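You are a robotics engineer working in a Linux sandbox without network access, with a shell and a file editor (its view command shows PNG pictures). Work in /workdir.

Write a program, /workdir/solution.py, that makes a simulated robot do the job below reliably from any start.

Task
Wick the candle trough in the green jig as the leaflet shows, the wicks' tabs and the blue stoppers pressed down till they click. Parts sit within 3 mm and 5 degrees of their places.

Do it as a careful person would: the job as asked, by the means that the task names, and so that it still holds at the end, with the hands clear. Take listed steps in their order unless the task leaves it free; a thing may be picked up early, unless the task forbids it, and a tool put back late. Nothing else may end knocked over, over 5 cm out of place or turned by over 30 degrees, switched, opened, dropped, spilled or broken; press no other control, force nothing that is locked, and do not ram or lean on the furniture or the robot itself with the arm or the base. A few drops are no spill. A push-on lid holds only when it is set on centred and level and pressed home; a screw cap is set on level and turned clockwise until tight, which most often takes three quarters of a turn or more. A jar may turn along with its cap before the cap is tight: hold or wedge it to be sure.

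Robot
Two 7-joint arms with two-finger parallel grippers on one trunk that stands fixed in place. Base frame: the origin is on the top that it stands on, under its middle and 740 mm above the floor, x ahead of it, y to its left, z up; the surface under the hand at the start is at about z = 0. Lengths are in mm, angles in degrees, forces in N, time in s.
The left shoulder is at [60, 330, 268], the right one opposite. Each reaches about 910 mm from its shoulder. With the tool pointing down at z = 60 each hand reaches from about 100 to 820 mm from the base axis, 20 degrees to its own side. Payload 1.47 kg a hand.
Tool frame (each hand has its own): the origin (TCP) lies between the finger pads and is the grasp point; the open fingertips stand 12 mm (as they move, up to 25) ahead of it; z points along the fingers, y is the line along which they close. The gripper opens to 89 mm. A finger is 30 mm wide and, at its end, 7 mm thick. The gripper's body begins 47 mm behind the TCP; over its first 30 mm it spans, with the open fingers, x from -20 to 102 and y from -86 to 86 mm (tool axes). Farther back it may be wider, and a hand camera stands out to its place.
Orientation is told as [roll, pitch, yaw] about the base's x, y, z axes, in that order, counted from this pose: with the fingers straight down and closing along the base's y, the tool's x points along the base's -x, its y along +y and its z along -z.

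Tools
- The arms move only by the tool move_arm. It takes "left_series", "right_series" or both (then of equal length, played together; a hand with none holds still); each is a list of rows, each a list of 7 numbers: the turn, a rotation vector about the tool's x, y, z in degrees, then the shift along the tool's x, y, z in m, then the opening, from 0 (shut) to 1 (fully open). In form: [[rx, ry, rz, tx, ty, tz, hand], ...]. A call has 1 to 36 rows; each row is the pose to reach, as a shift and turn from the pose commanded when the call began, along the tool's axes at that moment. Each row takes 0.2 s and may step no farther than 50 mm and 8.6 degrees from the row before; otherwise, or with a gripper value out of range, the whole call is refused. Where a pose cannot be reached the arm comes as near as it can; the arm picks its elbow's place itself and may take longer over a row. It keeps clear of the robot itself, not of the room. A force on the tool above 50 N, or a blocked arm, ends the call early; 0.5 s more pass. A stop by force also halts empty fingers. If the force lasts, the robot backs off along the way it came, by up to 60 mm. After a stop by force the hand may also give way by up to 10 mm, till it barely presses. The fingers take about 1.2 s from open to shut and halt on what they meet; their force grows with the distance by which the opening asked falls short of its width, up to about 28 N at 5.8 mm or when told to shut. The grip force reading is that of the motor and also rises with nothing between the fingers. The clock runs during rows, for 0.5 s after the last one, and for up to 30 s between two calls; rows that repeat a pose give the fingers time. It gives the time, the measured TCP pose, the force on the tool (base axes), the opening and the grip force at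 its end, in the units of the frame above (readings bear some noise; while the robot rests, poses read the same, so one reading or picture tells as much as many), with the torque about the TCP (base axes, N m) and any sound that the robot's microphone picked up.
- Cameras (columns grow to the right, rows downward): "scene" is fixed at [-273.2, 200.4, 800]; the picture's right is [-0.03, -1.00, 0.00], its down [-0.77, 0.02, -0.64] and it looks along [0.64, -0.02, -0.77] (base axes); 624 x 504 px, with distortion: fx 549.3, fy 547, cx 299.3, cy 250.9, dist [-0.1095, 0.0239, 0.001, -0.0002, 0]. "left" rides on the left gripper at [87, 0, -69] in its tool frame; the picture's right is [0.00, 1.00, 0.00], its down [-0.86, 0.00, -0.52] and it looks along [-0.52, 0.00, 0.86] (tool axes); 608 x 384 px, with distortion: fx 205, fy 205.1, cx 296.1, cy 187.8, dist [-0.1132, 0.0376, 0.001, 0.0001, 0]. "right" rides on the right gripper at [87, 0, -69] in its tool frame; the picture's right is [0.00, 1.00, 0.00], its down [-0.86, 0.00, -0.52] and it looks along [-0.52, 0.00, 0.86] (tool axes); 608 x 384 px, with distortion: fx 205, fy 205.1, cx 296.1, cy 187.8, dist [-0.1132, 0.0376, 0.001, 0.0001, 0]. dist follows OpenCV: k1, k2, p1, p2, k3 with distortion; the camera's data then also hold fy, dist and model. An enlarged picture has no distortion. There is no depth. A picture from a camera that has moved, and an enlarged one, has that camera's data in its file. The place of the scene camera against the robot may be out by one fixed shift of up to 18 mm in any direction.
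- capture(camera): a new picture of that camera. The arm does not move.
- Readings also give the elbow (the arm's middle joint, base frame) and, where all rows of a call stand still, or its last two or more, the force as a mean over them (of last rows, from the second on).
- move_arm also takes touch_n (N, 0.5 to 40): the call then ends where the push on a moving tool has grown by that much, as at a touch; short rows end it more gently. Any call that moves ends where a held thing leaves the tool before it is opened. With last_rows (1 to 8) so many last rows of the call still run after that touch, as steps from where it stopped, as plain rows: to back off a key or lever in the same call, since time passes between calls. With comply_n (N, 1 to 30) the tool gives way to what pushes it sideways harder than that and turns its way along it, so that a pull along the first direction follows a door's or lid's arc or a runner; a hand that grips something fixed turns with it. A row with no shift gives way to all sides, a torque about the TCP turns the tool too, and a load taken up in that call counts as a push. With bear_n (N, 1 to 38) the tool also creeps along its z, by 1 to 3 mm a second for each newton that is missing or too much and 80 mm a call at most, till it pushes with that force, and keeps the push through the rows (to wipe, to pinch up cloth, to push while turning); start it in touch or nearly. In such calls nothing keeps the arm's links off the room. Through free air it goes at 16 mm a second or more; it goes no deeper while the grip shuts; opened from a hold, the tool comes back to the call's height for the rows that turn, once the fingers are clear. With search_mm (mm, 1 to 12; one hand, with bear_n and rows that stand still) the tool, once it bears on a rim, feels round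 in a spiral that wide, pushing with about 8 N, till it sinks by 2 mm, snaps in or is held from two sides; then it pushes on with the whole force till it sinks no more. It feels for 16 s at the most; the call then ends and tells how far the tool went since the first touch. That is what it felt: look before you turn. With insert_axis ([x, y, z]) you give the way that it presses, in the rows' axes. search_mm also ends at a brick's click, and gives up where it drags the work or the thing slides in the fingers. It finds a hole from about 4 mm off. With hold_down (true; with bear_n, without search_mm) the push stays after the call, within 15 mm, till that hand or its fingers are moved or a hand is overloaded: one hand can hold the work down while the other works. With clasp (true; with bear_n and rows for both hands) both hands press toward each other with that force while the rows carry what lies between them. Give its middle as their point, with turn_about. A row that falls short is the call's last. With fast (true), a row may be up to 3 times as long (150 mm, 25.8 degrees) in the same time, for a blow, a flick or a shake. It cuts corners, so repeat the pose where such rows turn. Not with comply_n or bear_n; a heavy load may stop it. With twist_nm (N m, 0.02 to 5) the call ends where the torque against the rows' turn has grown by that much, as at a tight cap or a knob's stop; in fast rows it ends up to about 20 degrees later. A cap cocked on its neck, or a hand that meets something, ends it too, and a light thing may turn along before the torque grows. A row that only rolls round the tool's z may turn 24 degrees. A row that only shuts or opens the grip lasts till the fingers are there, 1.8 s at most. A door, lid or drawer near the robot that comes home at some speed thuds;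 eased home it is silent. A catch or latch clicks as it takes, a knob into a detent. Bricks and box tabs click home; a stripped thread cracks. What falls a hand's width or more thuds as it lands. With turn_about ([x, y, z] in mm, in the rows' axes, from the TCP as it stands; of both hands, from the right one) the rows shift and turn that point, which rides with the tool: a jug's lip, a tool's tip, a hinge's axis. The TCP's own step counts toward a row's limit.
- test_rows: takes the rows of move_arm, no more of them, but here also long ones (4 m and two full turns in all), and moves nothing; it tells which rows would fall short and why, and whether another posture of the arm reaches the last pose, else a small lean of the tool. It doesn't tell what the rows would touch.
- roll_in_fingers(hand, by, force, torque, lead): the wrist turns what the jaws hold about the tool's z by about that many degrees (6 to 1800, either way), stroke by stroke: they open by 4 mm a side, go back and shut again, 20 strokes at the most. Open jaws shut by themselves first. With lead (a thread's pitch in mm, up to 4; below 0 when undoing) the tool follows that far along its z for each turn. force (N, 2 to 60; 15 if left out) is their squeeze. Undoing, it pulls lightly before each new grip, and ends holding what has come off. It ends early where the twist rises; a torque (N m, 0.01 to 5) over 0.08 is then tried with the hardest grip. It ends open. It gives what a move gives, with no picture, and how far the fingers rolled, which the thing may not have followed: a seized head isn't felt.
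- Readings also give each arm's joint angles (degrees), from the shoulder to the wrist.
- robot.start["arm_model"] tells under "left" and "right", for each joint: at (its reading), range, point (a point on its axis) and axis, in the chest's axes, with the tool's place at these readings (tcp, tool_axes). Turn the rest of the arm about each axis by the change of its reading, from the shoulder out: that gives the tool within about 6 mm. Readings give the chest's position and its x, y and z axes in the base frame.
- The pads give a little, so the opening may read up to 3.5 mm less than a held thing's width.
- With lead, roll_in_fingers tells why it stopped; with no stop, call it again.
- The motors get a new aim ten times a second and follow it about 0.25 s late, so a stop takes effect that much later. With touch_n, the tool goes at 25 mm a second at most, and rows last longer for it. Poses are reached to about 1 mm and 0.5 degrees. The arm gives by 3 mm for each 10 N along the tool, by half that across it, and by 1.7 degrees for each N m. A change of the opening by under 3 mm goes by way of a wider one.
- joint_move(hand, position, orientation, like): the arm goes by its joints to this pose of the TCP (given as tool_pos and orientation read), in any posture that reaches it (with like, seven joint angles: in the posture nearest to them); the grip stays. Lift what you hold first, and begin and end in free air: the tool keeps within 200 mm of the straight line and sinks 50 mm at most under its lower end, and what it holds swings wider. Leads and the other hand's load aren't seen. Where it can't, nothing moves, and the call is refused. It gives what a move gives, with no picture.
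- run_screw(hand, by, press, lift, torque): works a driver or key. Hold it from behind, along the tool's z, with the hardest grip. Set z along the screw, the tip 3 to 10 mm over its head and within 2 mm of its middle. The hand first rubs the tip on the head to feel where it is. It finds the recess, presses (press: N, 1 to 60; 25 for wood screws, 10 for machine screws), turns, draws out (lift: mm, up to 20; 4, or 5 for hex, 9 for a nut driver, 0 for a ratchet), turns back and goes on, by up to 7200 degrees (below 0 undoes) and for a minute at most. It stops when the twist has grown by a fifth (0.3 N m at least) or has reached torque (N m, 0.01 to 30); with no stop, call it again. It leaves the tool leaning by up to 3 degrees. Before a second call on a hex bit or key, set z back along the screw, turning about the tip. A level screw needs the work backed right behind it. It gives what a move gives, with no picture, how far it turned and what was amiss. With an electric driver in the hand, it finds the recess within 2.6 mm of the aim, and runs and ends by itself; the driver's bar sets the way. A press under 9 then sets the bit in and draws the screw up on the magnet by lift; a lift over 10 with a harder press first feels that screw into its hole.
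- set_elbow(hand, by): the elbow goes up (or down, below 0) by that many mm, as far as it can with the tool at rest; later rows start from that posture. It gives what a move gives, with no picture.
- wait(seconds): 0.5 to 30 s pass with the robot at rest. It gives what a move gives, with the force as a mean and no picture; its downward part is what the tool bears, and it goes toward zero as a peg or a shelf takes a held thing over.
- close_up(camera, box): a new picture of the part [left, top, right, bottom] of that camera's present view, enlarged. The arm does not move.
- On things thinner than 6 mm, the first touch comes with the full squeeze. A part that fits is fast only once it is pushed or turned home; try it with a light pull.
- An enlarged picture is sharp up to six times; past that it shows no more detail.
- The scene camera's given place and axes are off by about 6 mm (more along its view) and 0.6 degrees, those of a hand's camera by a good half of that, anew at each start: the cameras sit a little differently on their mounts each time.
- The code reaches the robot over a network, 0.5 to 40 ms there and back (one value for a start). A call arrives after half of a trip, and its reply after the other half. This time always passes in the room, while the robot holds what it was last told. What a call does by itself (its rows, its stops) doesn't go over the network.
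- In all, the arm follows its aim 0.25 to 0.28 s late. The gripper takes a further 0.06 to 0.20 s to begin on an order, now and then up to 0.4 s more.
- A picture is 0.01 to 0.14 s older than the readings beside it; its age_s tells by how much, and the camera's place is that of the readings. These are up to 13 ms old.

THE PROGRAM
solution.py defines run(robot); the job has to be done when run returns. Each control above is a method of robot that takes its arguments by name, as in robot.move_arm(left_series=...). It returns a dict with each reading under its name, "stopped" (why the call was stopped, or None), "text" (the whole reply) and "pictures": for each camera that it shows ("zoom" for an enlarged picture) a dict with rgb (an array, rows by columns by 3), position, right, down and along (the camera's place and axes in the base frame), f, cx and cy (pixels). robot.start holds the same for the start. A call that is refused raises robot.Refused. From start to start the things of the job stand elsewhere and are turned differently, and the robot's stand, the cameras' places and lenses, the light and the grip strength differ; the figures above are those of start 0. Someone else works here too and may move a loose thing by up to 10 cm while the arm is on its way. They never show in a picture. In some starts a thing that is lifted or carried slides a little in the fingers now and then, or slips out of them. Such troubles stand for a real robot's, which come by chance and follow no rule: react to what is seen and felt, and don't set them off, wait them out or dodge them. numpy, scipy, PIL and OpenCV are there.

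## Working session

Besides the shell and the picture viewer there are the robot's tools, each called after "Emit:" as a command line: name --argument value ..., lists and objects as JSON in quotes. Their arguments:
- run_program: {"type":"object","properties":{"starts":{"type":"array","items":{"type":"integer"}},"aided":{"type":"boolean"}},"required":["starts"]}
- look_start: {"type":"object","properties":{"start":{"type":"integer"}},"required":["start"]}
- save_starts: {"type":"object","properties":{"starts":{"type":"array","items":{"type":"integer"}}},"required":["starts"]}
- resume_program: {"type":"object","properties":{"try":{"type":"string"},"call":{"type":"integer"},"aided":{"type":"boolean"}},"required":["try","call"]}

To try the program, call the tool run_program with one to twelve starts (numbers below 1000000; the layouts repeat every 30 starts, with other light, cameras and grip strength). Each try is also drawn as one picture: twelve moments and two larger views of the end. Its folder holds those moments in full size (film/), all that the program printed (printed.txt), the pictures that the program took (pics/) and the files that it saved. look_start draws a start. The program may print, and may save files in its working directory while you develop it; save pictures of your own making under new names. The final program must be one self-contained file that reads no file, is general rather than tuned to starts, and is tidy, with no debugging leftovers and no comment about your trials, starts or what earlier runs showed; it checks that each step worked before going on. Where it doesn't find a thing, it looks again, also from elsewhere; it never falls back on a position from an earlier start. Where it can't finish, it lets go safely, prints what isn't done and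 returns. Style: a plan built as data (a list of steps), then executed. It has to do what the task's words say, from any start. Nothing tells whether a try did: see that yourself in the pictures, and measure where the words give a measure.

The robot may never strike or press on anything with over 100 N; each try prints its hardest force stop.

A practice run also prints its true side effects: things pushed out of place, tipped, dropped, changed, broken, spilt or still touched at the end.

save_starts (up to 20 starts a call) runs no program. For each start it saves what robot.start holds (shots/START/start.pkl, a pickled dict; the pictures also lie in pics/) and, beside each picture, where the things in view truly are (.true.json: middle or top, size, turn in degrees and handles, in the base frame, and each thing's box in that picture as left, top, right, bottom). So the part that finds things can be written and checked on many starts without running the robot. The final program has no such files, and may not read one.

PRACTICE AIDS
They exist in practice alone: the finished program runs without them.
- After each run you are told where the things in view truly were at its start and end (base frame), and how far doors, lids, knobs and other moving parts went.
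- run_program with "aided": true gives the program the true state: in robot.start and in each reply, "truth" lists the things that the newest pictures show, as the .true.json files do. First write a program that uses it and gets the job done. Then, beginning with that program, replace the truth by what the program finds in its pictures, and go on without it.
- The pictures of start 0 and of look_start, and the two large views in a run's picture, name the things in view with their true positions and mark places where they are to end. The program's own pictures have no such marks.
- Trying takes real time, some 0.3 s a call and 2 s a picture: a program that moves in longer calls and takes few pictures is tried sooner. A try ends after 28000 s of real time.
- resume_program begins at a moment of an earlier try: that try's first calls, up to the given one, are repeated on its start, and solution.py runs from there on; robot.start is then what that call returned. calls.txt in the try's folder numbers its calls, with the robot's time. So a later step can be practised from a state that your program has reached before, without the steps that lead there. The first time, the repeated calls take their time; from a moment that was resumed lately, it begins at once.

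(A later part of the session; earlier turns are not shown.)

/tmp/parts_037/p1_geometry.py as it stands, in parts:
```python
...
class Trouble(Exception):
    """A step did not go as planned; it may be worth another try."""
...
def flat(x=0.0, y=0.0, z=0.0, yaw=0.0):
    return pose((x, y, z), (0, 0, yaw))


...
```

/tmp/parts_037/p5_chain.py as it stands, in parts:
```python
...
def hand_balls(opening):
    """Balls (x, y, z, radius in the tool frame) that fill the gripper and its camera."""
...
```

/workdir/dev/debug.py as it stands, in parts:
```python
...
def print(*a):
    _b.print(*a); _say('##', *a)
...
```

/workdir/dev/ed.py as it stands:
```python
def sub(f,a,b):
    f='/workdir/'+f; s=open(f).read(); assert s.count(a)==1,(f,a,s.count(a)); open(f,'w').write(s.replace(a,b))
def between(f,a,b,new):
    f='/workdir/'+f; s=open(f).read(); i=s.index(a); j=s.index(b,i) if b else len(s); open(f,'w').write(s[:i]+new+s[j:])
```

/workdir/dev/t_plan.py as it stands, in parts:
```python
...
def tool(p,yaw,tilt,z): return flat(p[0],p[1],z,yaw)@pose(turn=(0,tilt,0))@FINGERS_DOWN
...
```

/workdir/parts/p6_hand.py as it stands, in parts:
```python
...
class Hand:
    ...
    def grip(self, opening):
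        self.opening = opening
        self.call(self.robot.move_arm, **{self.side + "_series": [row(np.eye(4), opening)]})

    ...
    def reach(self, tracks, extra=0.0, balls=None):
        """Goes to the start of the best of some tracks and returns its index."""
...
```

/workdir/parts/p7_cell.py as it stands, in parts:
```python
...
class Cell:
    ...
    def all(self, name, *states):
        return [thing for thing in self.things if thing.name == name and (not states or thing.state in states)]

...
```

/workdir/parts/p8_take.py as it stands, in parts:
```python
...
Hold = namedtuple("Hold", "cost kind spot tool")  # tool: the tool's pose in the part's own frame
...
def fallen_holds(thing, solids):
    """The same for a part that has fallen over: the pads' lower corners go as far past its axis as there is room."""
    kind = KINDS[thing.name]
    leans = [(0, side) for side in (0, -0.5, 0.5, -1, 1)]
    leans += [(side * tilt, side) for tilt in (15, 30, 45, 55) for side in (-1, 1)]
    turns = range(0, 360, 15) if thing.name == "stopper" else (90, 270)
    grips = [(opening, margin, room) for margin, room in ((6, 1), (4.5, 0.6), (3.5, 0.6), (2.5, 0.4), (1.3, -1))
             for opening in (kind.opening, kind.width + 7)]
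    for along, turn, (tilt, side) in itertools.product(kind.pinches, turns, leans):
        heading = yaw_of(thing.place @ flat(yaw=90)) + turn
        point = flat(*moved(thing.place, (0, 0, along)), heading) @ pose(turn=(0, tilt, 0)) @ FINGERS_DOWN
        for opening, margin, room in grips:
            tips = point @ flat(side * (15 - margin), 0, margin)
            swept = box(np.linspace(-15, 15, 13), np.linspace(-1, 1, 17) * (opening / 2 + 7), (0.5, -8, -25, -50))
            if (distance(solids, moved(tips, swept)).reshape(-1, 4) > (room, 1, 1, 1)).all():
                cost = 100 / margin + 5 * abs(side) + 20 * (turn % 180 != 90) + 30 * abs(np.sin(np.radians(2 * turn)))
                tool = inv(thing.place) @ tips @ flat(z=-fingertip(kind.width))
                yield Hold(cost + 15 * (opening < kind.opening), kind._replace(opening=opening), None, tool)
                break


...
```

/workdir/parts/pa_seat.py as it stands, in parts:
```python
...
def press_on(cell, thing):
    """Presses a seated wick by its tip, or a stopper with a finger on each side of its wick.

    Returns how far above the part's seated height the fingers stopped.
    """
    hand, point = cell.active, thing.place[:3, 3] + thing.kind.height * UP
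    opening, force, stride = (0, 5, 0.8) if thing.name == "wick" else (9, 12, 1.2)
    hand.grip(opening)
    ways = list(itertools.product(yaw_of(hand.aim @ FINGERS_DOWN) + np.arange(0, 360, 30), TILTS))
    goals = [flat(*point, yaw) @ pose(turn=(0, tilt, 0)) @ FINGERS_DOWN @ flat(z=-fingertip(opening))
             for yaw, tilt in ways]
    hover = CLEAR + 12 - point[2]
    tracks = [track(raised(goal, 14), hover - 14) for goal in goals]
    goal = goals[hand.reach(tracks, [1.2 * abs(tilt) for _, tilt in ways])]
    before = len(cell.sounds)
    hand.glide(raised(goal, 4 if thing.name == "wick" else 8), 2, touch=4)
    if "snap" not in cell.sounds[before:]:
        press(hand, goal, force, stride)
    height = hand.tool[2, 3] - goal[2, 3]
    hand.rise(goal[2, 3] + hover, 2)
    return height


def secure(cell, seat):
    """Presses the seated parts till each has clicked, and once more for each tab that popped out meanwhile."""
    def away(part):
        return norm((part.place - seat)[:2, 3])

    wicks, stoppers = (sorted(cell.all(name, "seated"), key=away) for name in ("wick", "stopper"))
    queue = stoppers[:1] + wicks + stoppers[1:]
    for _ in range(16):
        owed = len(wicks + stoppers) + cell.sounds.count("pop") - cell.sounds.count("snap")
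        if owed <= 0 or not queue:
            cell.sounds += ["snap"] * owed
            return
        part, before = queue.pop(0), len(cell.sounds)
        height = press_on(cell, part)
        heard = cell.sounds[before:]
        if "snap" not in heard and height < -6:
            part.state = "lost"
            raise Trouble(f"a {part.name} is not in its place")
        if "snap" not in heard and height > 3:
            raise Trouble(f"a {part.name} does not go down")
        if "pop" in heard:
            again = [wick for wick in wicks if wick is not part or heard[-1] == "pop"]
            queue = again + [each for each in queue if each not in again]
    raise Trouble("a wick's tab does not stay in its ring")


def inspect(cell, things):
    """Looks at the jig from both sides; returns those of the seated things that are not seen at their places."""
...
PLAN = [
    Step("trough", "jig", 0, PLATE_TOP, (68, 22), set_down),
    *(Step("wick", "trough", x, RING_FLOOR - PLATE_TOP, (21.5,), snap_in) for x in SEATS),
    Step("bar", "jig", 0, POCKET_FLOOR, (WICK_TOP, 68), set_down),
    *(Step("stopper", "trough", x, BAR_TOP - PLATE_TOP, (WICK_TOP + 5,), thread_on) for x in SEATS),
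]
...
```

View /workdir/v/a.png

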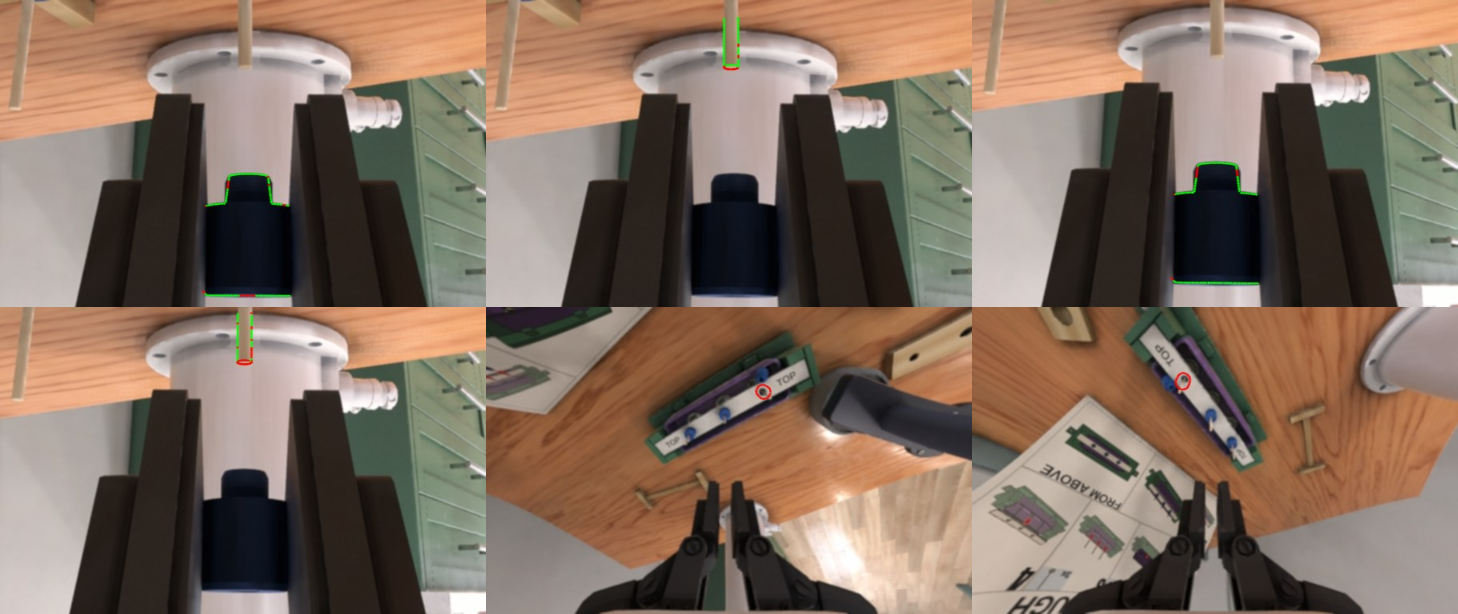

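```bash
cd /workdir && cat > /tmp/a.py <<'E'
import glob,re,numpy as np
from collections import defaultdict
S=defaultdict(list)
for f in sorted(glob.glob('runs/03[3-9]*/log.txt')+glob.glob('runs/04*/log.txt')):
    L=open(f).read().replace('np.float64','').split('## STEP ')[1:]
    for seg in L:
        head=seg.split('\n')[0]
        if not head.startswith('stopper') or 'lean 0' not in head: continue
        v=[float(x) for x in re.findall(r'\((-?[\d.]+)\)',head)]
        tips=len(re.findall(r'fit\d+ tip',seg.split('fit0')[0] if 0 else re.split(r'fit\d+ trough',seg)[0]))
        if not tips: continue
        ev=[re.sub(r'; trying again','',x) for x in re.findall(r'## ((?:a |the |Not|no )[^\n]*)',seg)]
        fits=re.findall(r'fit\d+ stopper q([\d.]+) \[[^\]]*\] y\S+ l\S+ d \[([^\]]*)\]',seg)
        S[(head.split()[1],int(v[0]),int(v[2]))].append((tips,ev,f[5:-8]))
for k,v in sorted(S.items()):
    print(k,len(v),'tries',np.bincount([x[0] for x in v])[1:],[(x[2],x[1]) for x in v if x[1]][:6])
E
python /tmp/a.py
```

```text
('fallen', -9, -5) 4 tries [4] [('042_start95', ['a stopper does not go down']), ('042_start98', ['a wick is not in its place', 'no hand can take the wick and seat it'])]
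('fallen', -8, -5) 1 tries [1] []
('fallen', -7, -8) 1 tries [1] []
('fallen', -7, -7) 7 tries [7] []
('fallen', -6, -8) 4 tries [3 0 1] [('042_start67', ['Not seen in place: stopper'])]
('fallen', 7, -7) 3 tries [3] []
('fallen', 8, -5) 2 tries [2] []
('fallen', 9, -5) 6 tries [6] [('036_start109', ['Not seen in place: wick'])]
('loose', -5, -9) 3 tries [3] []
('loose', -3, -10) 47 tries [47] [('040_start247', ['Not seen in place: wick'])]
('loose', 0, -10) 100 tries [99  1] []
('loose', 3, -10) 25 tries [25] []
```

```bash
cd /workdir && cat > /tmp/e.py <<'E'
exec(open('/workdir/dev/ed.py').read())
P='parts/pa_seat.py'
sub(P,'''    hand.grip(opening)
    ways =''','''    ways =''')
sub(P,'''    goal = goals[hand.reach(tracks, [1.2 * abs(tilt) for _, tilt in ways])]
''','''    goal = goals[hand.reach(tracks, [1.2 * abs(tilt) for _, tilt in ways], hand_balls(opening))]
    hand.grip(opening)
''')
between(P,'''        if "snap" not in heard and height < -6:''','''        if "pop" in heard:''','''        if "snap" not in heard and height > 3:
            raise Trouble(f"a {part.name} does not go down")
        if "snap" not in heard and (height < -6 or part in stoppers and inspect(cell, [part])):
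            if part in stoppers or not cell.all("bar", "seated"):  # the bar keeps a wick from getting away
                part.state = "lost"
            raise Trouble(f"a {part.name} is not in its place")
''')
P='parts/p8_take.py'
sub(P,'''                yield Hold(cost + 15 * (opening < kind.opening), kind._replace(opening=opening), None, tool)
''','''                cost += 15 * (opening < kind.opening)
                if thing.name == "stopper" and tool[2, 0] < -0.3:  # righted, it would be seen side on, with no depth
                    cost += 150
                yield Hold(cost, kind._replace(opening=opening), None, tool)
''')
E
python /tmp/e.py; awk 'length>120' parts/*.py; cat > dev/inject3.py <<'E'
# the stopper is let go beside its wick once, and one is dropped at its holder
_thread = thread_on; _K = {}
def _miss(hand, goal, gates):
    if not _K:
        _K['r'] = r = np.random.default_rng(SEED); _K['n'] = r.integers(3)
    _K['n'] -= 1
    if _K['n'] == -1:
        a = _K['r'].uniform(0, 6.3); goal = flat(6 * np.cos(a), 6 * np.sin(a)) @ goal; print('MISSING')
    return _thread(hand, goal, gates)
PLAN[:] = [s._replace(insert=_miss) if s.part == 'stopper' else s for s in PLAN]
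E
sed -i "s#^T={key#for k in range(1,9): MODES['miss%d'%k]='SEED=%d\\\\n'%k+open('/workdir/dev/inject3.py').read()\nT={key#" dev/mix.py; python dev/mix.py 98=small3 67=small8 95=small2 72=small1 73=small4 74=small5 103=miss1 104=miss2 105=miss3 106=miss4 107=miss5 91=miss6 2>&1 | tail -1
```

```text
[67756, 68216, 69604, 69607, 70190, 71062, 72065, 77565, 78675, 78742, 80064, 80619]
```

Emit:
run_program --starts '[98,67,95,72,73,74,103,104,105,106,107,91]' --aided true

```text
start 98: the program ran to its end; ended at 967 s after 675 calls; force stops 0; side effects: none; picture: runs/043_start98/film.png
truly, at the start (base frame, mm): candle trough middle [633.0, 340.0, 23.0], turned -111.0 degrees; centring bar middle [475.0, 478.0, 16.0], turned -123.0 degrees; trough wick middle [205.0, -33.0, 51.0], turned -165.0 degrees; wick stopper middle [139.0, 170.0, 18.0], turned -161.0 degrees; trough wick middle [162.0, -45.0, 51.0], turned -165.0 degrees; wick stopper middle [96.0, 157.0, 18.0], turned -161.0 degrees; trough wick middle [118.0, -56.0, 51.0], turned -165.0 degrees; wick stopper middle [53.0, 144.0, 18.0], turned -161.0 degrees; leaflet middle [621.0, 57.0, 133.0], turned -134.0 degrees; stopper holder middle [96.0, 157.0, 7.0], turned -163.0 degrees
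truly, at the end (base frame, mm): candle trough middle [328.0, 203.0, 35.0], turned -135.0 degrees; centring bar middle [328.0, 203.0, 62.0], turned -135.0 degrees; trough wick middle [328.0, 203.0, 62.0], turned -165.0 degrees; wick stopper middle [328.0, 203.0, 70.0], turned -171.0 degrees; trough wick middle [367.0, 242.0, 62.0], turned -164.0 degrees; wick stopper middle [289.0, 164.0, 70.0], turned -28.0 degrees; trough wick middle [289.0, 164.0, 62.0], turned 140.0 degrees; wick stopper middle [367.0, 242.0, 70.0], turned -170.0 degrees; stopper holder middle [96.0, 157.0, 7.0], turned -163.0 degrees; leaflet middle [621.0, 57.0, 133.0], turned -134.0 degrees; wick holder middle [162.0, -45.0, 7.0], turned -165.0 degrees; bar rest middle [464.0, 485.0, 6.0], turned -123.0 degrees
DROPPED wick; trying again
the wick left the fingers; trying again
DROPPED stopper; trying again
the stopper left the fingers; trying again
The trough is wicked.
real time 882

start 67: the program ran to its end; ended at 800 s after 587 calls; force stops 0; side effects: none; picture: runs/043_start67/film.png
truly, at the start (base frame, mm): candle trough middle [431.0, 208.0, 23.0], turned -134.0 degrees; centring bar middle [256.0, 272.0, 16.0], turned -144.0 degrees; trough wick middle [111.0, -140.0, 51.0], turned -171.0 degrees; wick stopper middle [-65.0, -82.0, 18.0], turned -135.0 degrees; trough wick middle [66.0, -148.0, 51.0], turned -171.0 degrees; wick stopper middle [-99.0, -113.0, 18.0], turned -135.0 degrees; trough wick middle [22.0, -155.0, 51.0], turned -171.0 degrees; wick stopper middle [-132.0, -143.0, 18.0], turned -135.0 degrees; leaflet middle [429.0, -57.0, 133.0], turned -133.0 degrees; bar rest middle [248.0, 282.0, 6.0], turned -144.0 degrees
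truly, at the end (base frame, mm): candle trough middle [187.0, 62.0, 35.0], turned -135.0 degrees; centring bar middle [186.0, 62.0, 62.0], turned -135.0 degrees; trough wick middle [148.0, 23.0, 62.0], turned -32.0 degrees; wick stopper middle [148.0, 23.0, 70.0], turned -108.0 degrees; trough wick middle [187.0, 62.0, 62.0], turned -135.0 degrees; wick stopper middle [186.0, 62.0, 70.0], turned -153.0 degrees; trough wick middle [225.0, 101.0, 62.0], turned -135.0 degrees; wick stopper middle [225.0, 101.0, 70.0], turned 174.0 degrees; leaflet middle [429.0, -57.0, 133.0], turned -133.0 degrees; wick holder middle [66.0, -147.0, 7.0], turned -171.0 degrees; bar rest middle [248.0, 282.0, 6.0], turned -144.0 degrees; stopper holder middle [-99.0, -113.0, 7.0], turned -137.0 degrees
DROPPED wick; trying again
the wick left the fingers; trying again
DROPPED stopper; trying again
The trough is wicked.
real time 767

start 95: the program ran to its end; ended at 859 s after 594 calls; force stops 0; side effects: none; picture: runs/043_start95/film.png
truly, at the start (base frame, mm): candle trough middle [606.0, 388.0, 23.0], turned -150.0 degrees; centring bar middle [354.0, 448.0, 16.0], turned -136.0 degrees; trough wick middle [255.0, 25.0, 51.0], turned -124.0 degrees; wick stopper middle [148.0, 216.0, 18.0], turned -112.0 degrees; trough wick middle [231.0, -12.0, 51.0], turned -124.0 degrees; wick stopper middle [130.0, 175.0, 18.0], turned -112.0 degrees; trough wick middle [206.0, -50.0, 51.0], turned -124.0 degrees; wick stopper middle [112.0, 134.0, 18.0], turned -112.0 degrees; leaflet middle [610.0, 29.0, 133.0], turned -132.0 degrees; bar rest middle [345.0, 458.0, 6.0], turned -136.0 degrees; wick holder middle [231.0, -12.0, 7.0], turned -124.0 degrees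; stopper holder middle [130.0, 175.0, 7.0], turned -114.0 degrees
truly, at the end (base frame, mm): candle trough middle [328.0, 203.0, 35.0], turned -135.0 degrees; centring bar middle [328.0, 203.0, 62.0], turned -135.0 degrees; trough wick middle [328.0, 203.0, 62.0], turned -134.0 degrees; wick stopper middle [289.0, 164.0, 70.0], turned 177.0 degrees; trough wick middle [367.0, 242.0, 62.0], turned -134.0 degrees; wick stopper middle [328.0, 203.0, 70.0], turned -87.0 degrees; trough wick middle [289.0, 165.0, 62.0], turned 146.0 degrees; wick stopper middle [367.0, 242.0, 70.0], turned -117.0 degrees; stopper holder middle [130.0, 173.0, 7.0], turned -114.0 degrees; wick holder middle [230.0, -13.0, 7.0], turned -123.0 degrees; bar rest middle [345.0, 458.0, 6.0], turned -136.0 degrees; leaflet middle [610.0, 29.0, 133.0], turned -132.0 degrees
DROPPED wick; trying again
DROPPED stopper; trying again
The trough is wicked.
real time 817

start 72: the program ran to its end; ended at 654 s after 463 calls; force stops 0; side effects: none; picture: runs/043_start72/film.png
truly, at the start (base frame, mm): candle trough middle [539.0, 353.0, 23.0], turned -132.0 degrees; centring bar middle [456.0, 510.0, 16.0], turned -143.0 degrees; trough wick middle [255.0, -95.0, 51.0], turned -164.0 degrees; wick stopper middle [68.0, 162.0, 18.0], turned -164.0 degrees; trough wick middle [212.0, -107.0, 51.0], turned -164.0 degrees; wick stopper middle [25.0, 151.0, 18.0], turned -164.0 degrees; trough wick middle [168.0, -120.0, 51.0], turned -164.0 degrees; wick stopper middle [-19.0, 140.0, 18.0], turned -164.0 degrees; leaflet middle [564.0, 102.0, 133.0], turned -128.0 degrees; wick holder middle [212.0, -107.0, 7.0], turned -164.0 degrees
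truly, at the end (base frame, mm): candle trough middle [327.0, 203.0, 35.0], turned -135.0 degrees; centring bar middle [328.0, 202.0, 62.0], turned -135.0 degrees; trough wick middle [289.0, 164.0, 62.0], turned -135.0 degrees; wick stopper middle [328.0, 202.0, 70.0], turned 138.0 degrees; trough wick middle [327.0, 203.0, 62.0], turned -93.0 degrees; wick stopper middle [366.0, 241.0, 70.0], turned 134.0 degrees; trough wick middle [366.0, 242.0, 62.0], turned -105.0 degrees; wick stopper middle [289.0, 163.0, 70.0], turned -15.0 degrees; leaflet middle [564.0, 102.0, 133.0], turned -128.0 degrees; stopper holder middle [25.0, 151.0, 7.0], turned -166.0 degrees; wick holder middle [211.0, -107.0, 7.0], turned -164.0 degrees; bar rest middle [449.0, 520.0, 6.0], turned -143.0 degrees
DROPPED wick; trying again
DROPPED stopper; trying again
The trough is wicked.
real time 631

start 73: the program ran to its end; ended at 769 s after 547 calls; force stops 0; side effects: none; picture: runs/043_start73/film.png
truly, at the start (base frame, mm): candle trough middle [111.0, 80.0, 23.0], turned -61.0 degrees; trough wick middle [518.0, -329.0, 51.0], turned -53.0 degrees; wick stopper middle [415.0, -383.0, 18.0], turned -53.0 degrees; trough wick middle [544.0, -365.0, 51.0], turned -53.0 degrees; wick stopper middle [440.0, -420.0, 18.0], turned -53.0 degrees; trough wick middle [571.0, -401.0, 51.0], turned -53.0 degrees; wick stopper middle [466.0, -457.0, 18.0], turned -53.0 degrees; leaflet middle [489.0, -36.0, 133.0], turned -32.0 degrees; stopper holder middle [440.0, -420.0, 7.0], turned -55.0 degrees; wick holder middle [544.0, -365.0, 7.0], turned -53.0 degrees
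truly, at the end (base frame, mm): candle trough middle [292.0, -168.0, 35.0], turned 135.0 degrees; centring bar middle [292.0, -167.0, 62.0], turned -45.0 degrees; trough wick middle [253.0, -129.0, 62.0], turned -107.0 degrees; wick stopper middle [292.0, -167.0, 70.0], turned -42.0 degrees; trough wick middle [292.0, -168.0, 62.0], turned -15.0 degrees; wick stopper middle [330.0, -206.0, 70.0], turned -28.0 degrees; trough wick middle [331.0, -206.0, 62.0], turned -15.0 degrees; wick stopper middle [253.0, -129.0, 70.0], turned -62.0 degrees; leaflet middle [489.0, -36.0, 133.0], turned -32.0 degrees; bar rest middle [2.0, -149.0, 6.0], turned -41.0 degrees; stopper holder middle [440.0, -421.0, 7.0], turned -55.0 degrees; wick holder middle [544.0, -365.0, 7.0], turned -53.0 degrees
DROPPED wick; trying again
the wick is not where it was; trying again
DROPPED stopper; trying again
The trough is wicked.
real time 746

start 74: the program ran to its end; ended at 727 s after 517 calls; force stops 0; side effects: none; picture: runs/043_start74/film.png
truly, at the start (base frame, mm): candle trough middle [609.0, 293.0, 23.0], turned -84.0 degrees; centring bar middle [443.0, 513.0, 16.0], turned -139.0 degrees; trough wick middle [237.0, 38.0, 51.0], turned -148.0 degrees; wick stopper middle [127.0, 136.0, 18.0], turned -139.0 degrees; trough wick middle [199.0, 14.0, 51.0], turned -148.0 degrees; wick stopper middle [92.0, 107.0, 18.0], turned -139.0 degrees; trough wick middle [161.0, -10.0, 51.0], turned -148.0 degrees; wick stopper middle [57.0, 79.0, 18.0], turned -139.0 degrees; leaflet middle [426.0, -3.0, 133.0], turned -131.0 degrees; wick holder middle [199.0, 14.0, 7.0], turned -148.0 degrees; bar rest middle [434.0, 523.0, 6.0], turned -139.0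 degrees
truly, at the end (base frame, mm): candle trough middle [328.0, 203.0, 35.0], turned -135.0 degrees; centring bar middle [328.0, 203.0, 62.0], turned -135.0 degrees; trough wick middle [328.0, 203.0, 62.0], turned -135.0 degrees; wick stopper middle [328.0, 203.0, 70.0], turned -111.0 degrees; trough wick middle [367.0, 242.0, 62.0], turned -165.0 degrees; wick stopper middle [289.0, 164.0, 70.0], turned -116.0 degrees; trough wick middle [289.0, 164.0, 62.0], turned -22.0 degrees; wick stopper middle [366.0, 242.0, 70.0], turned 156.0 degrees; leaflet middle [426.0, -3.0, 133.0], turned -131.0 degrees; wick holder middle [197.0, 19.0, 7.0], turned -149.0 degrees; stopper holder middle [92.0, 107.0, 7.0], turned -141.0 degrees; bar rest middle [434.0, 523.0, 6.0], turned -139.0 degrees
DROPPED wick; trying again
the wick is not where it was; trying again
DROPPED stopper; trying again
The trough is wicked.
real time 681

start 103: the program ran to its end; ended at 920 s after 622 calls; force stops 0; side effects: none; picture: runs/043_start103/film.png
truly, at the start (base frame, mm): candle trough middle [111.0, 80.0, 23.0], turned -61.0 degrees; centring bar middle [10.0, -139.0, 16.0], turned -41.0 degrees; trough wick middle [518.0, -329.0, 51.0], turned -53.0 degrees; wick stopper middle [415.0, -383.0, 18.0], turned -53.0 degrees; trough wick middle [544.0, -365.0, 51.0], turned -53.0 degrees; wick stopper middle [440.0, -420.0, 18.0], turned -53.0 degrees; trough wick middle [571.0, -401.0, 51.0], turned -53.0 degrees; wick stopper middle [466.0, -457.0, 18.0], turned -53.0 degrees; stopper holder middle [440.0, -420.0, 7.0], turned -55.0 degrees; leaflet middle [489.0, -36.0, 133.0], turned -32.0 degrees; wick holder middle [544.0, -365.0, 7.0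], turned -53.0 degrees
truly, at the end (base frame, mm): candle trough middle [291.0, -168.0, 35.0], turned 135.0 degrees; centring bar middle [292.0, -167.0, 62.0], turned -45.0 degrees; trough wick middle [252.0, -129.0, 62.0], turned -16.0 degrees; wick stopper middle [292.0, -167.0, 70.0], turned -52.0 degrees; trough wick middle [291.0, -168.0, 62.0], turned -16.0 degrees; wick stopper middle [253.0, -129.0, 70.0], turned -31.0 degrees; trough wick middle [330.0, -207.0, 62.0], turned -16.0 degrees; wick stopper middle [330.0, -206.0, 70.0], turned 4.0 degrees; leaflet middle [489.0, -36.0, 133.0], turned -32.0 degrees; bar rest middle [2.0, -149.0, 6.0], turned -41.0 degrees; stopper holder middle [439.0, -419.0, 7.0], turned -55.0 degrees; wick holder middle [543.0, -365.0, 7.0], turned -53.0 degrees
the bar left the fingers; trying again
the bar has shifted in the fingers; trying again
MISSING
a stopper is not in its place; trying again
the stopper left the fingers; trying again
The trough is wicked.
real time 873

start 104: the program ran to its end; ended at 715 s after 502 calls; force stops 0; side effects: none; picture: runs/043_start104/film.png
truly, at the start (base frame, mm): candle trough middle [609.0, 293.0, 23.0], turned -84.0 degrees; centring bar middle [443.0, 513.0, 16.0], turned -139.0 degrees; trough wick middle [237.0, 38.0, 51.0], turned -148.0 degrees; wick stopper middle [127.0, 136.0, 18.0], turned -139.0 degrees; trough wick middle [199.0, 14.0, 51.0], turned -148.0 degrees; wick stopper middle [92.0, 107.0, 18.0], turned -139.0 degrees; trough wick middle [161.0, -10.0, 51.0], turned -148.0 degrees; wick stopper middle [57.0, 79.0, 18.0], turned -139.0 degrees; leaflet middle [426.0, -3.0, 133.0], turned -131.0 degrees; bar rest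 middle [434.0, 523.0, 6.0], turned -139.0 degrees; wick holder middle [199.0, 14.0, 7.0], turned -148.0 degrees
truly, at the end (base frame, mm): candle trough middle [328.0, 203.0, 35.0], turned -135.0 degrees; centring bar middle [328.0, 203.0, 62.0], turned -135.0 degrees; trough wick middle [289.0, 164.0, 62.0], turned -135.0 degrees; wick stopper middle [289.0, 164.0, 70.0], turned -164.0 degrees; trough wick middle [328.0, 203.0, 62.0], turned -165.0 degrees; wick stopper middle [328.0, 203.0, 70.0], turned -158.0 degrees; trough wick middle [367.0, 242.0, 62.0], turned -164.0 degrees; wick stopper middle [367.0, 242.0, 70.0], turned 108.0 degrees; leaflet middle [426.0, -3.0, 133.0], turned -131.0 degrees; wick holder middle [198.0, 14.0, 7.0], turned -148.0 degrees; stopper holder middle [92.0, 107.0, 7.0], turned -141.0 degrees; bar rest middle [434.0, 523.0, 6.0], turned -139.0 degrees
the wick left the fingers; trying again
MISSING
a stopper is not in its place; trying again
The trough is wicked.
real time 646

start 105: the program ran to its end; ended at 684 s after 485 calls; force stops 0; side effects: none; picture: runs/043_start105/film.png
truly, at the start (base frame, mm): candle trough middle [539.0, 342.0, 23.0], turned -128.0 degrees; centring bar middle [464.0, 491.0, 16.0], turned -120.0 degrees; trough wick middle [341.0, 36.0, 51.0], turned -142.0 degrees; wick stopper middle [186.0, 199.0, 18.0], turned -143.0 degrees; trough wick middle [306.0, 9.0, 51.0], turned -142.0 degrees; wick stopper middle [148.0, 173.0, 18.0], turned -143.0 degrees; trough wick middle [270.0, -19.0, 51.0], turned -142.0 degrees; wick stopper middle [111.0, 148.0, 18.0], turned -143.0 degrees; leaflet middle [551.0, -20.0, 133.0], turned -129.0 degrees; bar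 rest middle [452.0, 498.0, 6.0], turned -120.0 degrees; wick holder middle [306.0, 9.0, 7.0], turned -142.0 degrees
truly, at the end (base frame, mm): candle trough middle [328.0, 203.0, 35.0], turned -135.0 degrees; centring bar middle [328.0, 203.0, 62.0], turned -135.0 degrees; trough wick middle [289.0, 164.0, 62.0], turned -135.0 degrees; wick stopper middle [289.0, 164.0, 70.0], turned -52.0 degrees; trough wick middle [328.0, 203.0, 62.0], turned -135.0 degrees; wick stopper middle [328.0, 203.0, 70.0], turned -139.0 degrees; trough wick middle [367.0, 242.0, 62.0], turned -105.0 degrees; wick stopper middle [367.0, 242.0, 70.0], turned -80.0 degrees; wick holder middle [305.0, 9.0, 7.0], turned -142.0 degrees; stopper holder middle [147.0, 173.0, 7.0], turned -146.0 degrees; leaflet middle [551.0, -20.0, 133.0], turned -129.0 degrees; bar rest middle [452.0, 498.0, 6.0], turned -120.0 degrees
MISSING
a stopper is not in its place; trying again
The trough is wicked.
real time 652

start 106: the program ran to its end; ended at 673 s after 495 calls; force stops 0; side effects: none; picture: runs/043_start106/film.png
truly, at the start (base frame, mm): candle trough middle [460.0, 275.0, 23.0], turned -140.0 degrees; centring bar middle [389.0, 429.0, 16.0], turned -140.0 degrees; trough wick middle [136.0, -97.0, 51.0], turned -143.0 degrees; wick stopper middle [-5.0, 112.0, 18.0], turned -136.0 degrees; trough wick middle [100.0, -124.0, 51.0], turned -143.0 degrees; wick stopper middle [-38.0, 82.0, 18.0], turned -136.0 degrees; trough wick middle [64.0, -151.0, 51.0], turned -143.0 degrees; wick stopper middle [-72.0, 52.0, 18.0], turned -136.0 degrees; leaflet middle [469.0, -37.0, 133.0], turned -146.0 degrees; wick holder middle [100.0, -124.0, 7.0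], turned -143.0 degrees; bar rest middle [381.0, 439.0, 6.0], turned -140.0 degrees
truly, at the end (base frame, mm): candle trough middle [256.0, 133.0, 35.0], turned -135.0 degrees; centring bar middle [257.0, 133.0, 62.0], turned -135.0 degrees; trough wick middle [217.0, 94.0, 62.0], turned -135.0 degrees; wick stopper middle [218.0, 94.0, 70.0], turned 37.0 degrees; trough wick middle [256.0, 133.0, 62.0], turned -105.0 degrees; wick stopper middle [257.0, 133.0, 70.0], turned -41.0 degrees; trough wick middle [295.0, 172.0, 62.0], turned -75.0 degrees; wick stopper middle [295.0, 172.0, 70.0], turned -25.0 degrees; leaflet middle [469.0, -37.0, 133.0], turned -146.0 degrees; stopper holder middle [-38.0, 83.0, 7.0], turned -138.0 degrees; wick holder middle [100.0, -123.0, 7.0], turned -144.0 degrees; bar rest middle [381.0, 439.0, 6.0], turned -140.0 degrees
MISSING
a stopper is not in its place; trying again
The trough is wicked.
real time 644

start 107: the program ran to its end; ended at 627 s after 463 calls; force stops 0; side effects: none; picture: runs/043_start107/film.png
truly, at the start (base frame, mm): candle trough middle [338.0, 321.0, 23.0], turned -79.0 degrees; centring bar middle [185.0, 419.0, 16.0], turned -93.0 degrees; trough wick middle [214.0, -141.0, 51.0], turned -55.0 degrees; wick stopper middle [37.0, -110.0, 18.0], turned -72.0 degrees; trough wick middle [240.0, -177.0, 51.0], turned -55.0 degrees; wick stopper middle [49.0, -153.0, 18.0], turned -72.0 degrees; trough wick middle [266.0, -214.0, 51.0], turned -55.0 degrees; wick stopper middle [62.0, -196.0, 18.0], turned -72.0 degrees; leaflet middle [516.0, 49.0, 133.0], turned -86.0 degrees; wick holder middle [240.0, -177.0, 7.0], turned -55.0 degrees
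truly, at the end (base frame, mm): candle trough middle [188.0, 75.0, 35.0], turned -90.0 degrees; centring bar middle [188.0, 75.0, 62.0], turned 90.0 degrees; trough wick middle [188.0, 20.0, 62.0], turned -60.0 degrees; wick stopper middle [188.0, 20.0, 70.0], turned -153.0 degrees; trough wick middle [188.0, 75.0, 62.0], turned -60.0 degrees; wick stopper middle [188.0, 75.0, 70.0], turned 15.0 degrees; trough wick middle [188.0, 130.0, 62.0], turned -30.0 degrees; wick stopper middle [188.0, 130.0, 70.0], turned -110.0 degrees; wick holder middle [239.0, -177.0, 7.0], turned -55.0 degrees; stopper holder middle [49.0, -153.0, 7.0], turned -74.0 degrees; leaflet middle [516.0, 49.0, 133.0], turned -86.0 degrees; bar rest middle [172.0, 420.0, 6.0], turned -93.0 degrees
MISSING
a stopper is not in its place; trying again
The trough is wicked.
real time 588

start 91: the program ran to its end; ended at 752 s after 536 calls; force stops 0; side effects: none; picture: runs/043_start91/film.png
truly, at the start (base frame, mm): candle trough middle [169.0, 25.0, 23.0], turned -29.0 degrees; centring bar middle [-12.0, -117.0, 16.0], turned -49.0 degrees; trough wick middle [542.0, -268.0, 51.0], turned -65.0 degrees; wick stopper middle [232.0, -387.0, 18.0], turned -7.0 degrees; trough wick middle [561.0, -309.0, 51.0], turned -65.0 degrees; wick stopper middle [276.0, -394.0, 18.0], turned -7.0 degrees; trough wick middle [580.0, -350.0, 51.0], turned -65.0 degrees; wick stopper middle [321.0, -401.0, 18.0], turned -7.0 degrees; leaflet middle [548.0, 20.0, 133.0], turned -48.0 degrees; stopper holder middle [276.0, -394.0, 7.0], turned -9.0 degrees; wick holder middle [561.0, -309.0, 7.0], turned -65.0 degrees
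truly, at the end (base frame, mm): candle trough middle [291.0, -168.0, 35.0], turned -45.0 degrees; centring bar middle [291.0, -168.0, 62.0], turned -45.0 degrees; trough wick middle [252.0, -129.0, 62.0], turned -15.0 degrees; wick stopper middle [253.0, -129.0, 70.0], turned 21.0 degrees; trough wick middle [291.0, -168.0, 62.0], turned -45.0 degrees; wick stopper middle [291.0, -168.0, 70.0], turned 75.0 degrees; trough wick middle [330.0, -206.0, 62.0], turned -45.0 degrees; wick stopper middle [330.0, -207.0, 70.0], turned 27.0 degrees; stopper holder middle [276.0, -394.0, 7.0], turned -9.0 degrees; leaflet middle [548.0, 20.0, 133.0], turned -48.0 degrees; bar rest middle [-22.0, -126.0, 6.0], turned -49.0 degrees; wick holder middle [561.0, -309.0, 7.0], turned -65.0 degrees
MISSING
a stopper is not in its place; trying again
the stopper is not where it was; trying again
The trough is wicked.
real time 713
```

```bash
cd /workdir && cp -r parts /tmp/parts_043 && ./build.sh final && cat parts/p2_views.py parts/p3_search.py && grep -nE "open\(|pickle|truth|debug|start ?[0-9]|trial|import " solution.py; python - <<'E'
import ast,re
src=open('/workdir/solution.py').read(); T=ast.parse(src)
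names=[n.name for n in ast.walk(T) if isinstance(n,(ast.FunctionDef,ast.ClassDef))]+[t.id for n in T.body if isinstance(n,ast.Assign) for x in n.targets for t in ast.walk(x) if isinstance(t,ast.Name)]
print('unused:',[n for n in names if len(re.findall(r'\b%s\b'%n,src))<2])
E
```

```text
1718 solution.py


# ---------------------------------------------------------------- pictures

FAR = 3000.0
WOOD_CHROMA = np.array([0.35, -0.36])  # log(red / green), log(blue / green) of the bench top


class Eye:
    """What has been learnt about one hand's camera: its colour cast and how it sits."""

    def __init__(self):
        self.cast, self.fix, self.calibrated = np.zeros(2, "f4"), np.eye(4), False

    def tune(self, views):
        """Takes the colour cast from the bench top, which is the warmest colour just ahead of the robot's foot."""
        points = np.array([ring(radius, 0, 200) for radius in range(10, 300, 4)])
        ahead = np.vstack([sample(view.rgb, view.project(points)[0]) for view in views])
        ahead, chroma = (chroma_of(rgb[rgb.max(2) > 50]) for rgb in (ahead, np.vstack([view.rgb for view in views])))
        wood = ahead[np.argsort(ahead @ (1, -1))[int(0.8 * len(ahead))]]
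        for _ in range(8):
            wood = chroma[(norm(chroma - wood, axis=1) < 0.25) & ((chroma - wood) @ (1, -1) > -0.26)].mean(0)
        self.cast = (wood - WOOD_CHROMA).astype("f4")
        for view in views:
            view.classify()


def chroma_of(rgb):
    level = np.log(rgb.astype("f4") + 6)
    return level[..., ::2] - level[..., 1:2]


class View:
    """One picture; mount is where its camera is said to be, robot_parts are convex parts that may be in the way."""

    def __init__(self, picture, eye, mount, robot_parts=()):
        self.eye, self.mount, self.robot_parts = eye, mount, robot_parts
        self.rgb = cv2.GaussianBlur(picture["rgb"].astype("f4"), (0, 0), 0.7)
        self.size = np.array(self.rgb.shape[1::-1])
        self.focal = np.array([picture["f"], picture.get("fy", picture["f"])])
        self.middle = np.array([picture["cx"], picture["cy"]]) - 0.5
        self.dist = picture.get("dist", np.zeros(5))
        self.classify()

    def classify(self):
        """Notes how much each pixel looks like each material, from 0 to 1."""
        u, v = np.moveaxis(chroma_of(self.rgb) - self.eye.cast, 2, 0)
        warm, level = ramp(u - v, 0.25, 0.45), self.rgb[..., 1]
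        wood = warm * ramp(u + 0.65 * v, -0.02, 0.04) * ramp(-v, 0.1, 0.2)
        light = level / (np.median(level[wood > 0.5]) if (wood > 0.5).mean() > 0.02 else 110.0)
        self.colours = {
            None: np.ones_like(u),
            "wood": wood,
            "bench": wood * ramp(u - v, 0.45, 0.55),
            "tan": ramp(u - v, 0.2, 0.28) * ramp(-u - 0.65 * v, -0.02, 0.02) * ramp(u, 0.0, 0.05)
            * ramp(light, 0.7, 1.0),
            "green": ramp(-u, 0.05, 0.25) * ramp(-v, -0.02, 0.08),
            "purple": ramp(u, 0.0, 0.12) * ramp(v, 0.05, 0.25),
            "blue": ramp(-u, 0.02, 0.2) * ramp(v, 0.1, 0.3),
            "pale": ramp(-np.hypot(u, v), -0.22, -0.1) * ramp(light, 0.8, 1.2),
            "wall": ramp(-np.hypot(u, v), -0.22, -0.1) * ramp(v - u, -0.12, -0.06),
            "dark": ramp(-light, -0.9, -0.5),
        }

    @property
    def camera(self):
        return self.mount @ self.eye.fix

    def project(self, points, camera=None):
        """Pixels and depths of points."""
        local = moved(inv(self.camera if camera is None else camera), points)
        depth = local[..., 2]
        x, y = np.moveaxis(local[..., :2], -1, 0) / np.maximum(depth, 1.0)
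        k1, k2, p1, p2, k3 = self.dist
        r2 = np.minimum(x * x + y * y, 3.5)
        gain = 1 + r2 * (k1 + r2 * (k2 + r2 * k3))
        bent = np.stack([x * gain + 2 * p1 * x * y + p2 * (r2 + 2 * x * x),
                         y * gain + 2 * p2 * x * y + p1 * (r2 + 2 * y * y)], -1)
        return np.clip(bent * self.focal + self.middle, -3e4, 3e4), depth

    def cover(self, parts):
        """For each pixel, how near the nearest of these convex parts comes that takes it up; FAR if none does."""
        nearest = np.full(self.rgb.shape[:2], FAR, "f4")
        ranges = [norm(part - self.camera[:3, 3], axis=1).min() for part in parts]
        for index in np.argsort(ranges)[::-1]:
            pixels, depth = self.project(parts[index])
            if (depth > 5).sum() > 2:
                hull = cv2.convexHull((pixels[depth > 5] * 8).round().astype("i4"))
                cv2.fillConvexPoly(nearest, hull, float(ranges[index]), shift=3)
        return nearest

    def sight(self, hiding):
        """How far each pixel sees, past the robot and these other parts."""
        return self.cover([*self.robot_parts, *hiding])


def sample(image, pixels, beyond=0.0):
    """The image's values at an array (rows, columns, 2) of pixels."""
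    return cv2.remap(image, pixels.astype("f4"), None, cv2.INTER_LINEAR, borderValue=(beyond,) * 3)


# ---------------------------------------------------------------- rough search on the bench

CELL = 4.0
GRID = np.stack(np.meshgrid(np.arange(-600, 1150, CELL), np.arange(-1000, 1000, CELL), indexing="ij"), -1)


def slab(colour, length, width, heights, gap):
    """Patches that describe a block of one colour with bare wood around it."""
    body = [(0, 0, length - 6, width - 6)]
    rim = [(0, side * (width / 2 + gap), length, 12) for side in (-1, 1)]
    ends = [(side * (length / 2 + gap), 0, 12, width) for side in (-1, 1)]
    inside = [(colour, z, 0.6 / len(heights), body) for z in heights]
    return inside + [(colour, heights[-1], -0.25, rim), (colour, heights[-1], -0.15, ends)]


# Patches are (colour, height, weight, rectangles as x, y, length, width); a negative weight asks for wood.
PATTERNS = {
    "jig": slab("green", 259, 89, (0, 12), 30),
    "trough": slab("purple", 180, 56, (0, 44), 30),
    "bar": slab("pale", 230, 22, (20,), 16),
    "holder": slab("tan", 140, 44, (14,), 16),
    "leaflet": [("pale", 12, 0.25, [(0, -88, 410, 8)]), ("pale", 130, 0.15, [(0, -24, 410, 8)]),
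                ("green", 52, 0.3, [(-22, -68, 120, 16), (130, -68, 125, 16)]), ("pale", 0, -0.3, [(0, -110, 410, 12)]),
                ("pale", 0, -0.2, [(-232, -76, 28, 20), (232, -76, 28, 20)])],
}


class Survey:
    """Several pictures laid onto the bench, to search for things by their colour and size."""

    def __init__(self, views, hiding=()):
        self.views, self.planes = views, {}
        self.open = [view.sight(hiding) == FAR for view in views]

    def votes(self, colour, z):
        """How many pictures show this colour at each cell of the plane at height z."""
        if z not in self.planes:
            points = np.dstack([GRID, np.full(GRID.shape[:2], z)])
            self.planes[z] = [np.where(depth[..., None] > 20, pixels, -9).astype("f4")
                              for pixels, depth in (view.project(points) for view in self.views)]
        return sum(sample(view.colours[colour] * free, pixels)
                   for view, free, pixels in zip(self.views, self.open, self.planes[z]))

    def evidence(self, colour, z):
        """From 1 where all pictures show the colour to -1 where all show bare wood."""
        yes, no = self.votes(colour, z), self.votes("wood", z)
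        return (yes - no) / (yes + no + 0.3)

    def bench(self):
        """The pose and the half sizes of the bench top that the robot stands on."""
        wood = cv2.morphologyEx((self.votes("bench", 0) > 0.6).astype("u1"), cv2.MORPH_OPEN, np.ones((5, 5), "u1"))
        _, labels = cv2.connectedComponents(cv2.dilate(wood, np.ones((15, 15), "u1")))
        near = labels[(norm(GRID - (250, 0), axis=2) < 450) & (wood > 0)]
        if not near.size:
            raise Trouble("the bench is not in view")
        middle, size, yaw = cv2.minAreaRect(GRID[(labels == np.bincount(near).argmax()) & (wood > 0)].astype("f4"))
        return flat(*middle, yaw=yaw), np.array(size) / 2 + CELL

    def find(self, patches, allowed, count=1, turns=180):
        """The best places of a pattern, each as (score, pose)."""
        maps = [self.evidence(colour, z).astype("f4") for colour, z, _, _ in patches]
        middle = np.argwhere(allowed).mean(0)
        side = int(2 * norm(np.argwhere(allowed) - middle, axis=1).max()) + 130
        best, best_yaw = np.full(allowed.shape, -1.0), np.zeros(allowed.shape)
        for yaw in np.arange(0, turns, 4.0):
            warp = cv2.getRotationMatrix2D(middle[::-1], -yaw, 1)
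            warp[:, 2] += side / 2 - middle[::-1]
            score = np.zeros((side, side), "f4")
            for evidence, (_, _, weight, shapes) in zip(maps, patches):
                turned = cv2.warpAffine(evidence, warp, (side, side))
                for x, y, length, width in shapes:
                    mean = cv2.blur(turned, (int(width / CELL) | 1, int(length / CELL) | 1))
                    score += weight / len(shapes) * np.roll(mean, (-round(x / CELL), -round(y / CELL)), (0, 1))
            score = cv2.warpAffine(score, warp, allowed.shape[::-1], flags=cv2.INTER_LINEAR | cv2.WARP_INVERSE_MAP)
            best_yaw[score > best] = yaw
            best = np.maximum(best, score)
        best[~allowed] = -1
        found = []
        for _ in range(count):
            cell = np.unravel_index(best.argmax(), best.shape)
            found.append((best[cell], flat(*GRID[cell], yaw=best_yaw[cell])))
            best[within(found[-1][1], (110, 35))] = -1
        return found


def within(place, half):
    """The cells of the grid that lie in a rectangle."""
    return (abs((GRID - place[:2, 3]) @ place[:2, :2]) < half).all(2)
5:import itertools
6:import re
7:from collections import Counter, namedtuple
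9:import cv2
10:import numpy as np
11:from scipy.sparse.csgraph import dijkstra
12:from scipy.spatial.distance import cdist
13:from scipy.spatial.transform import Rotation
unused: []
```

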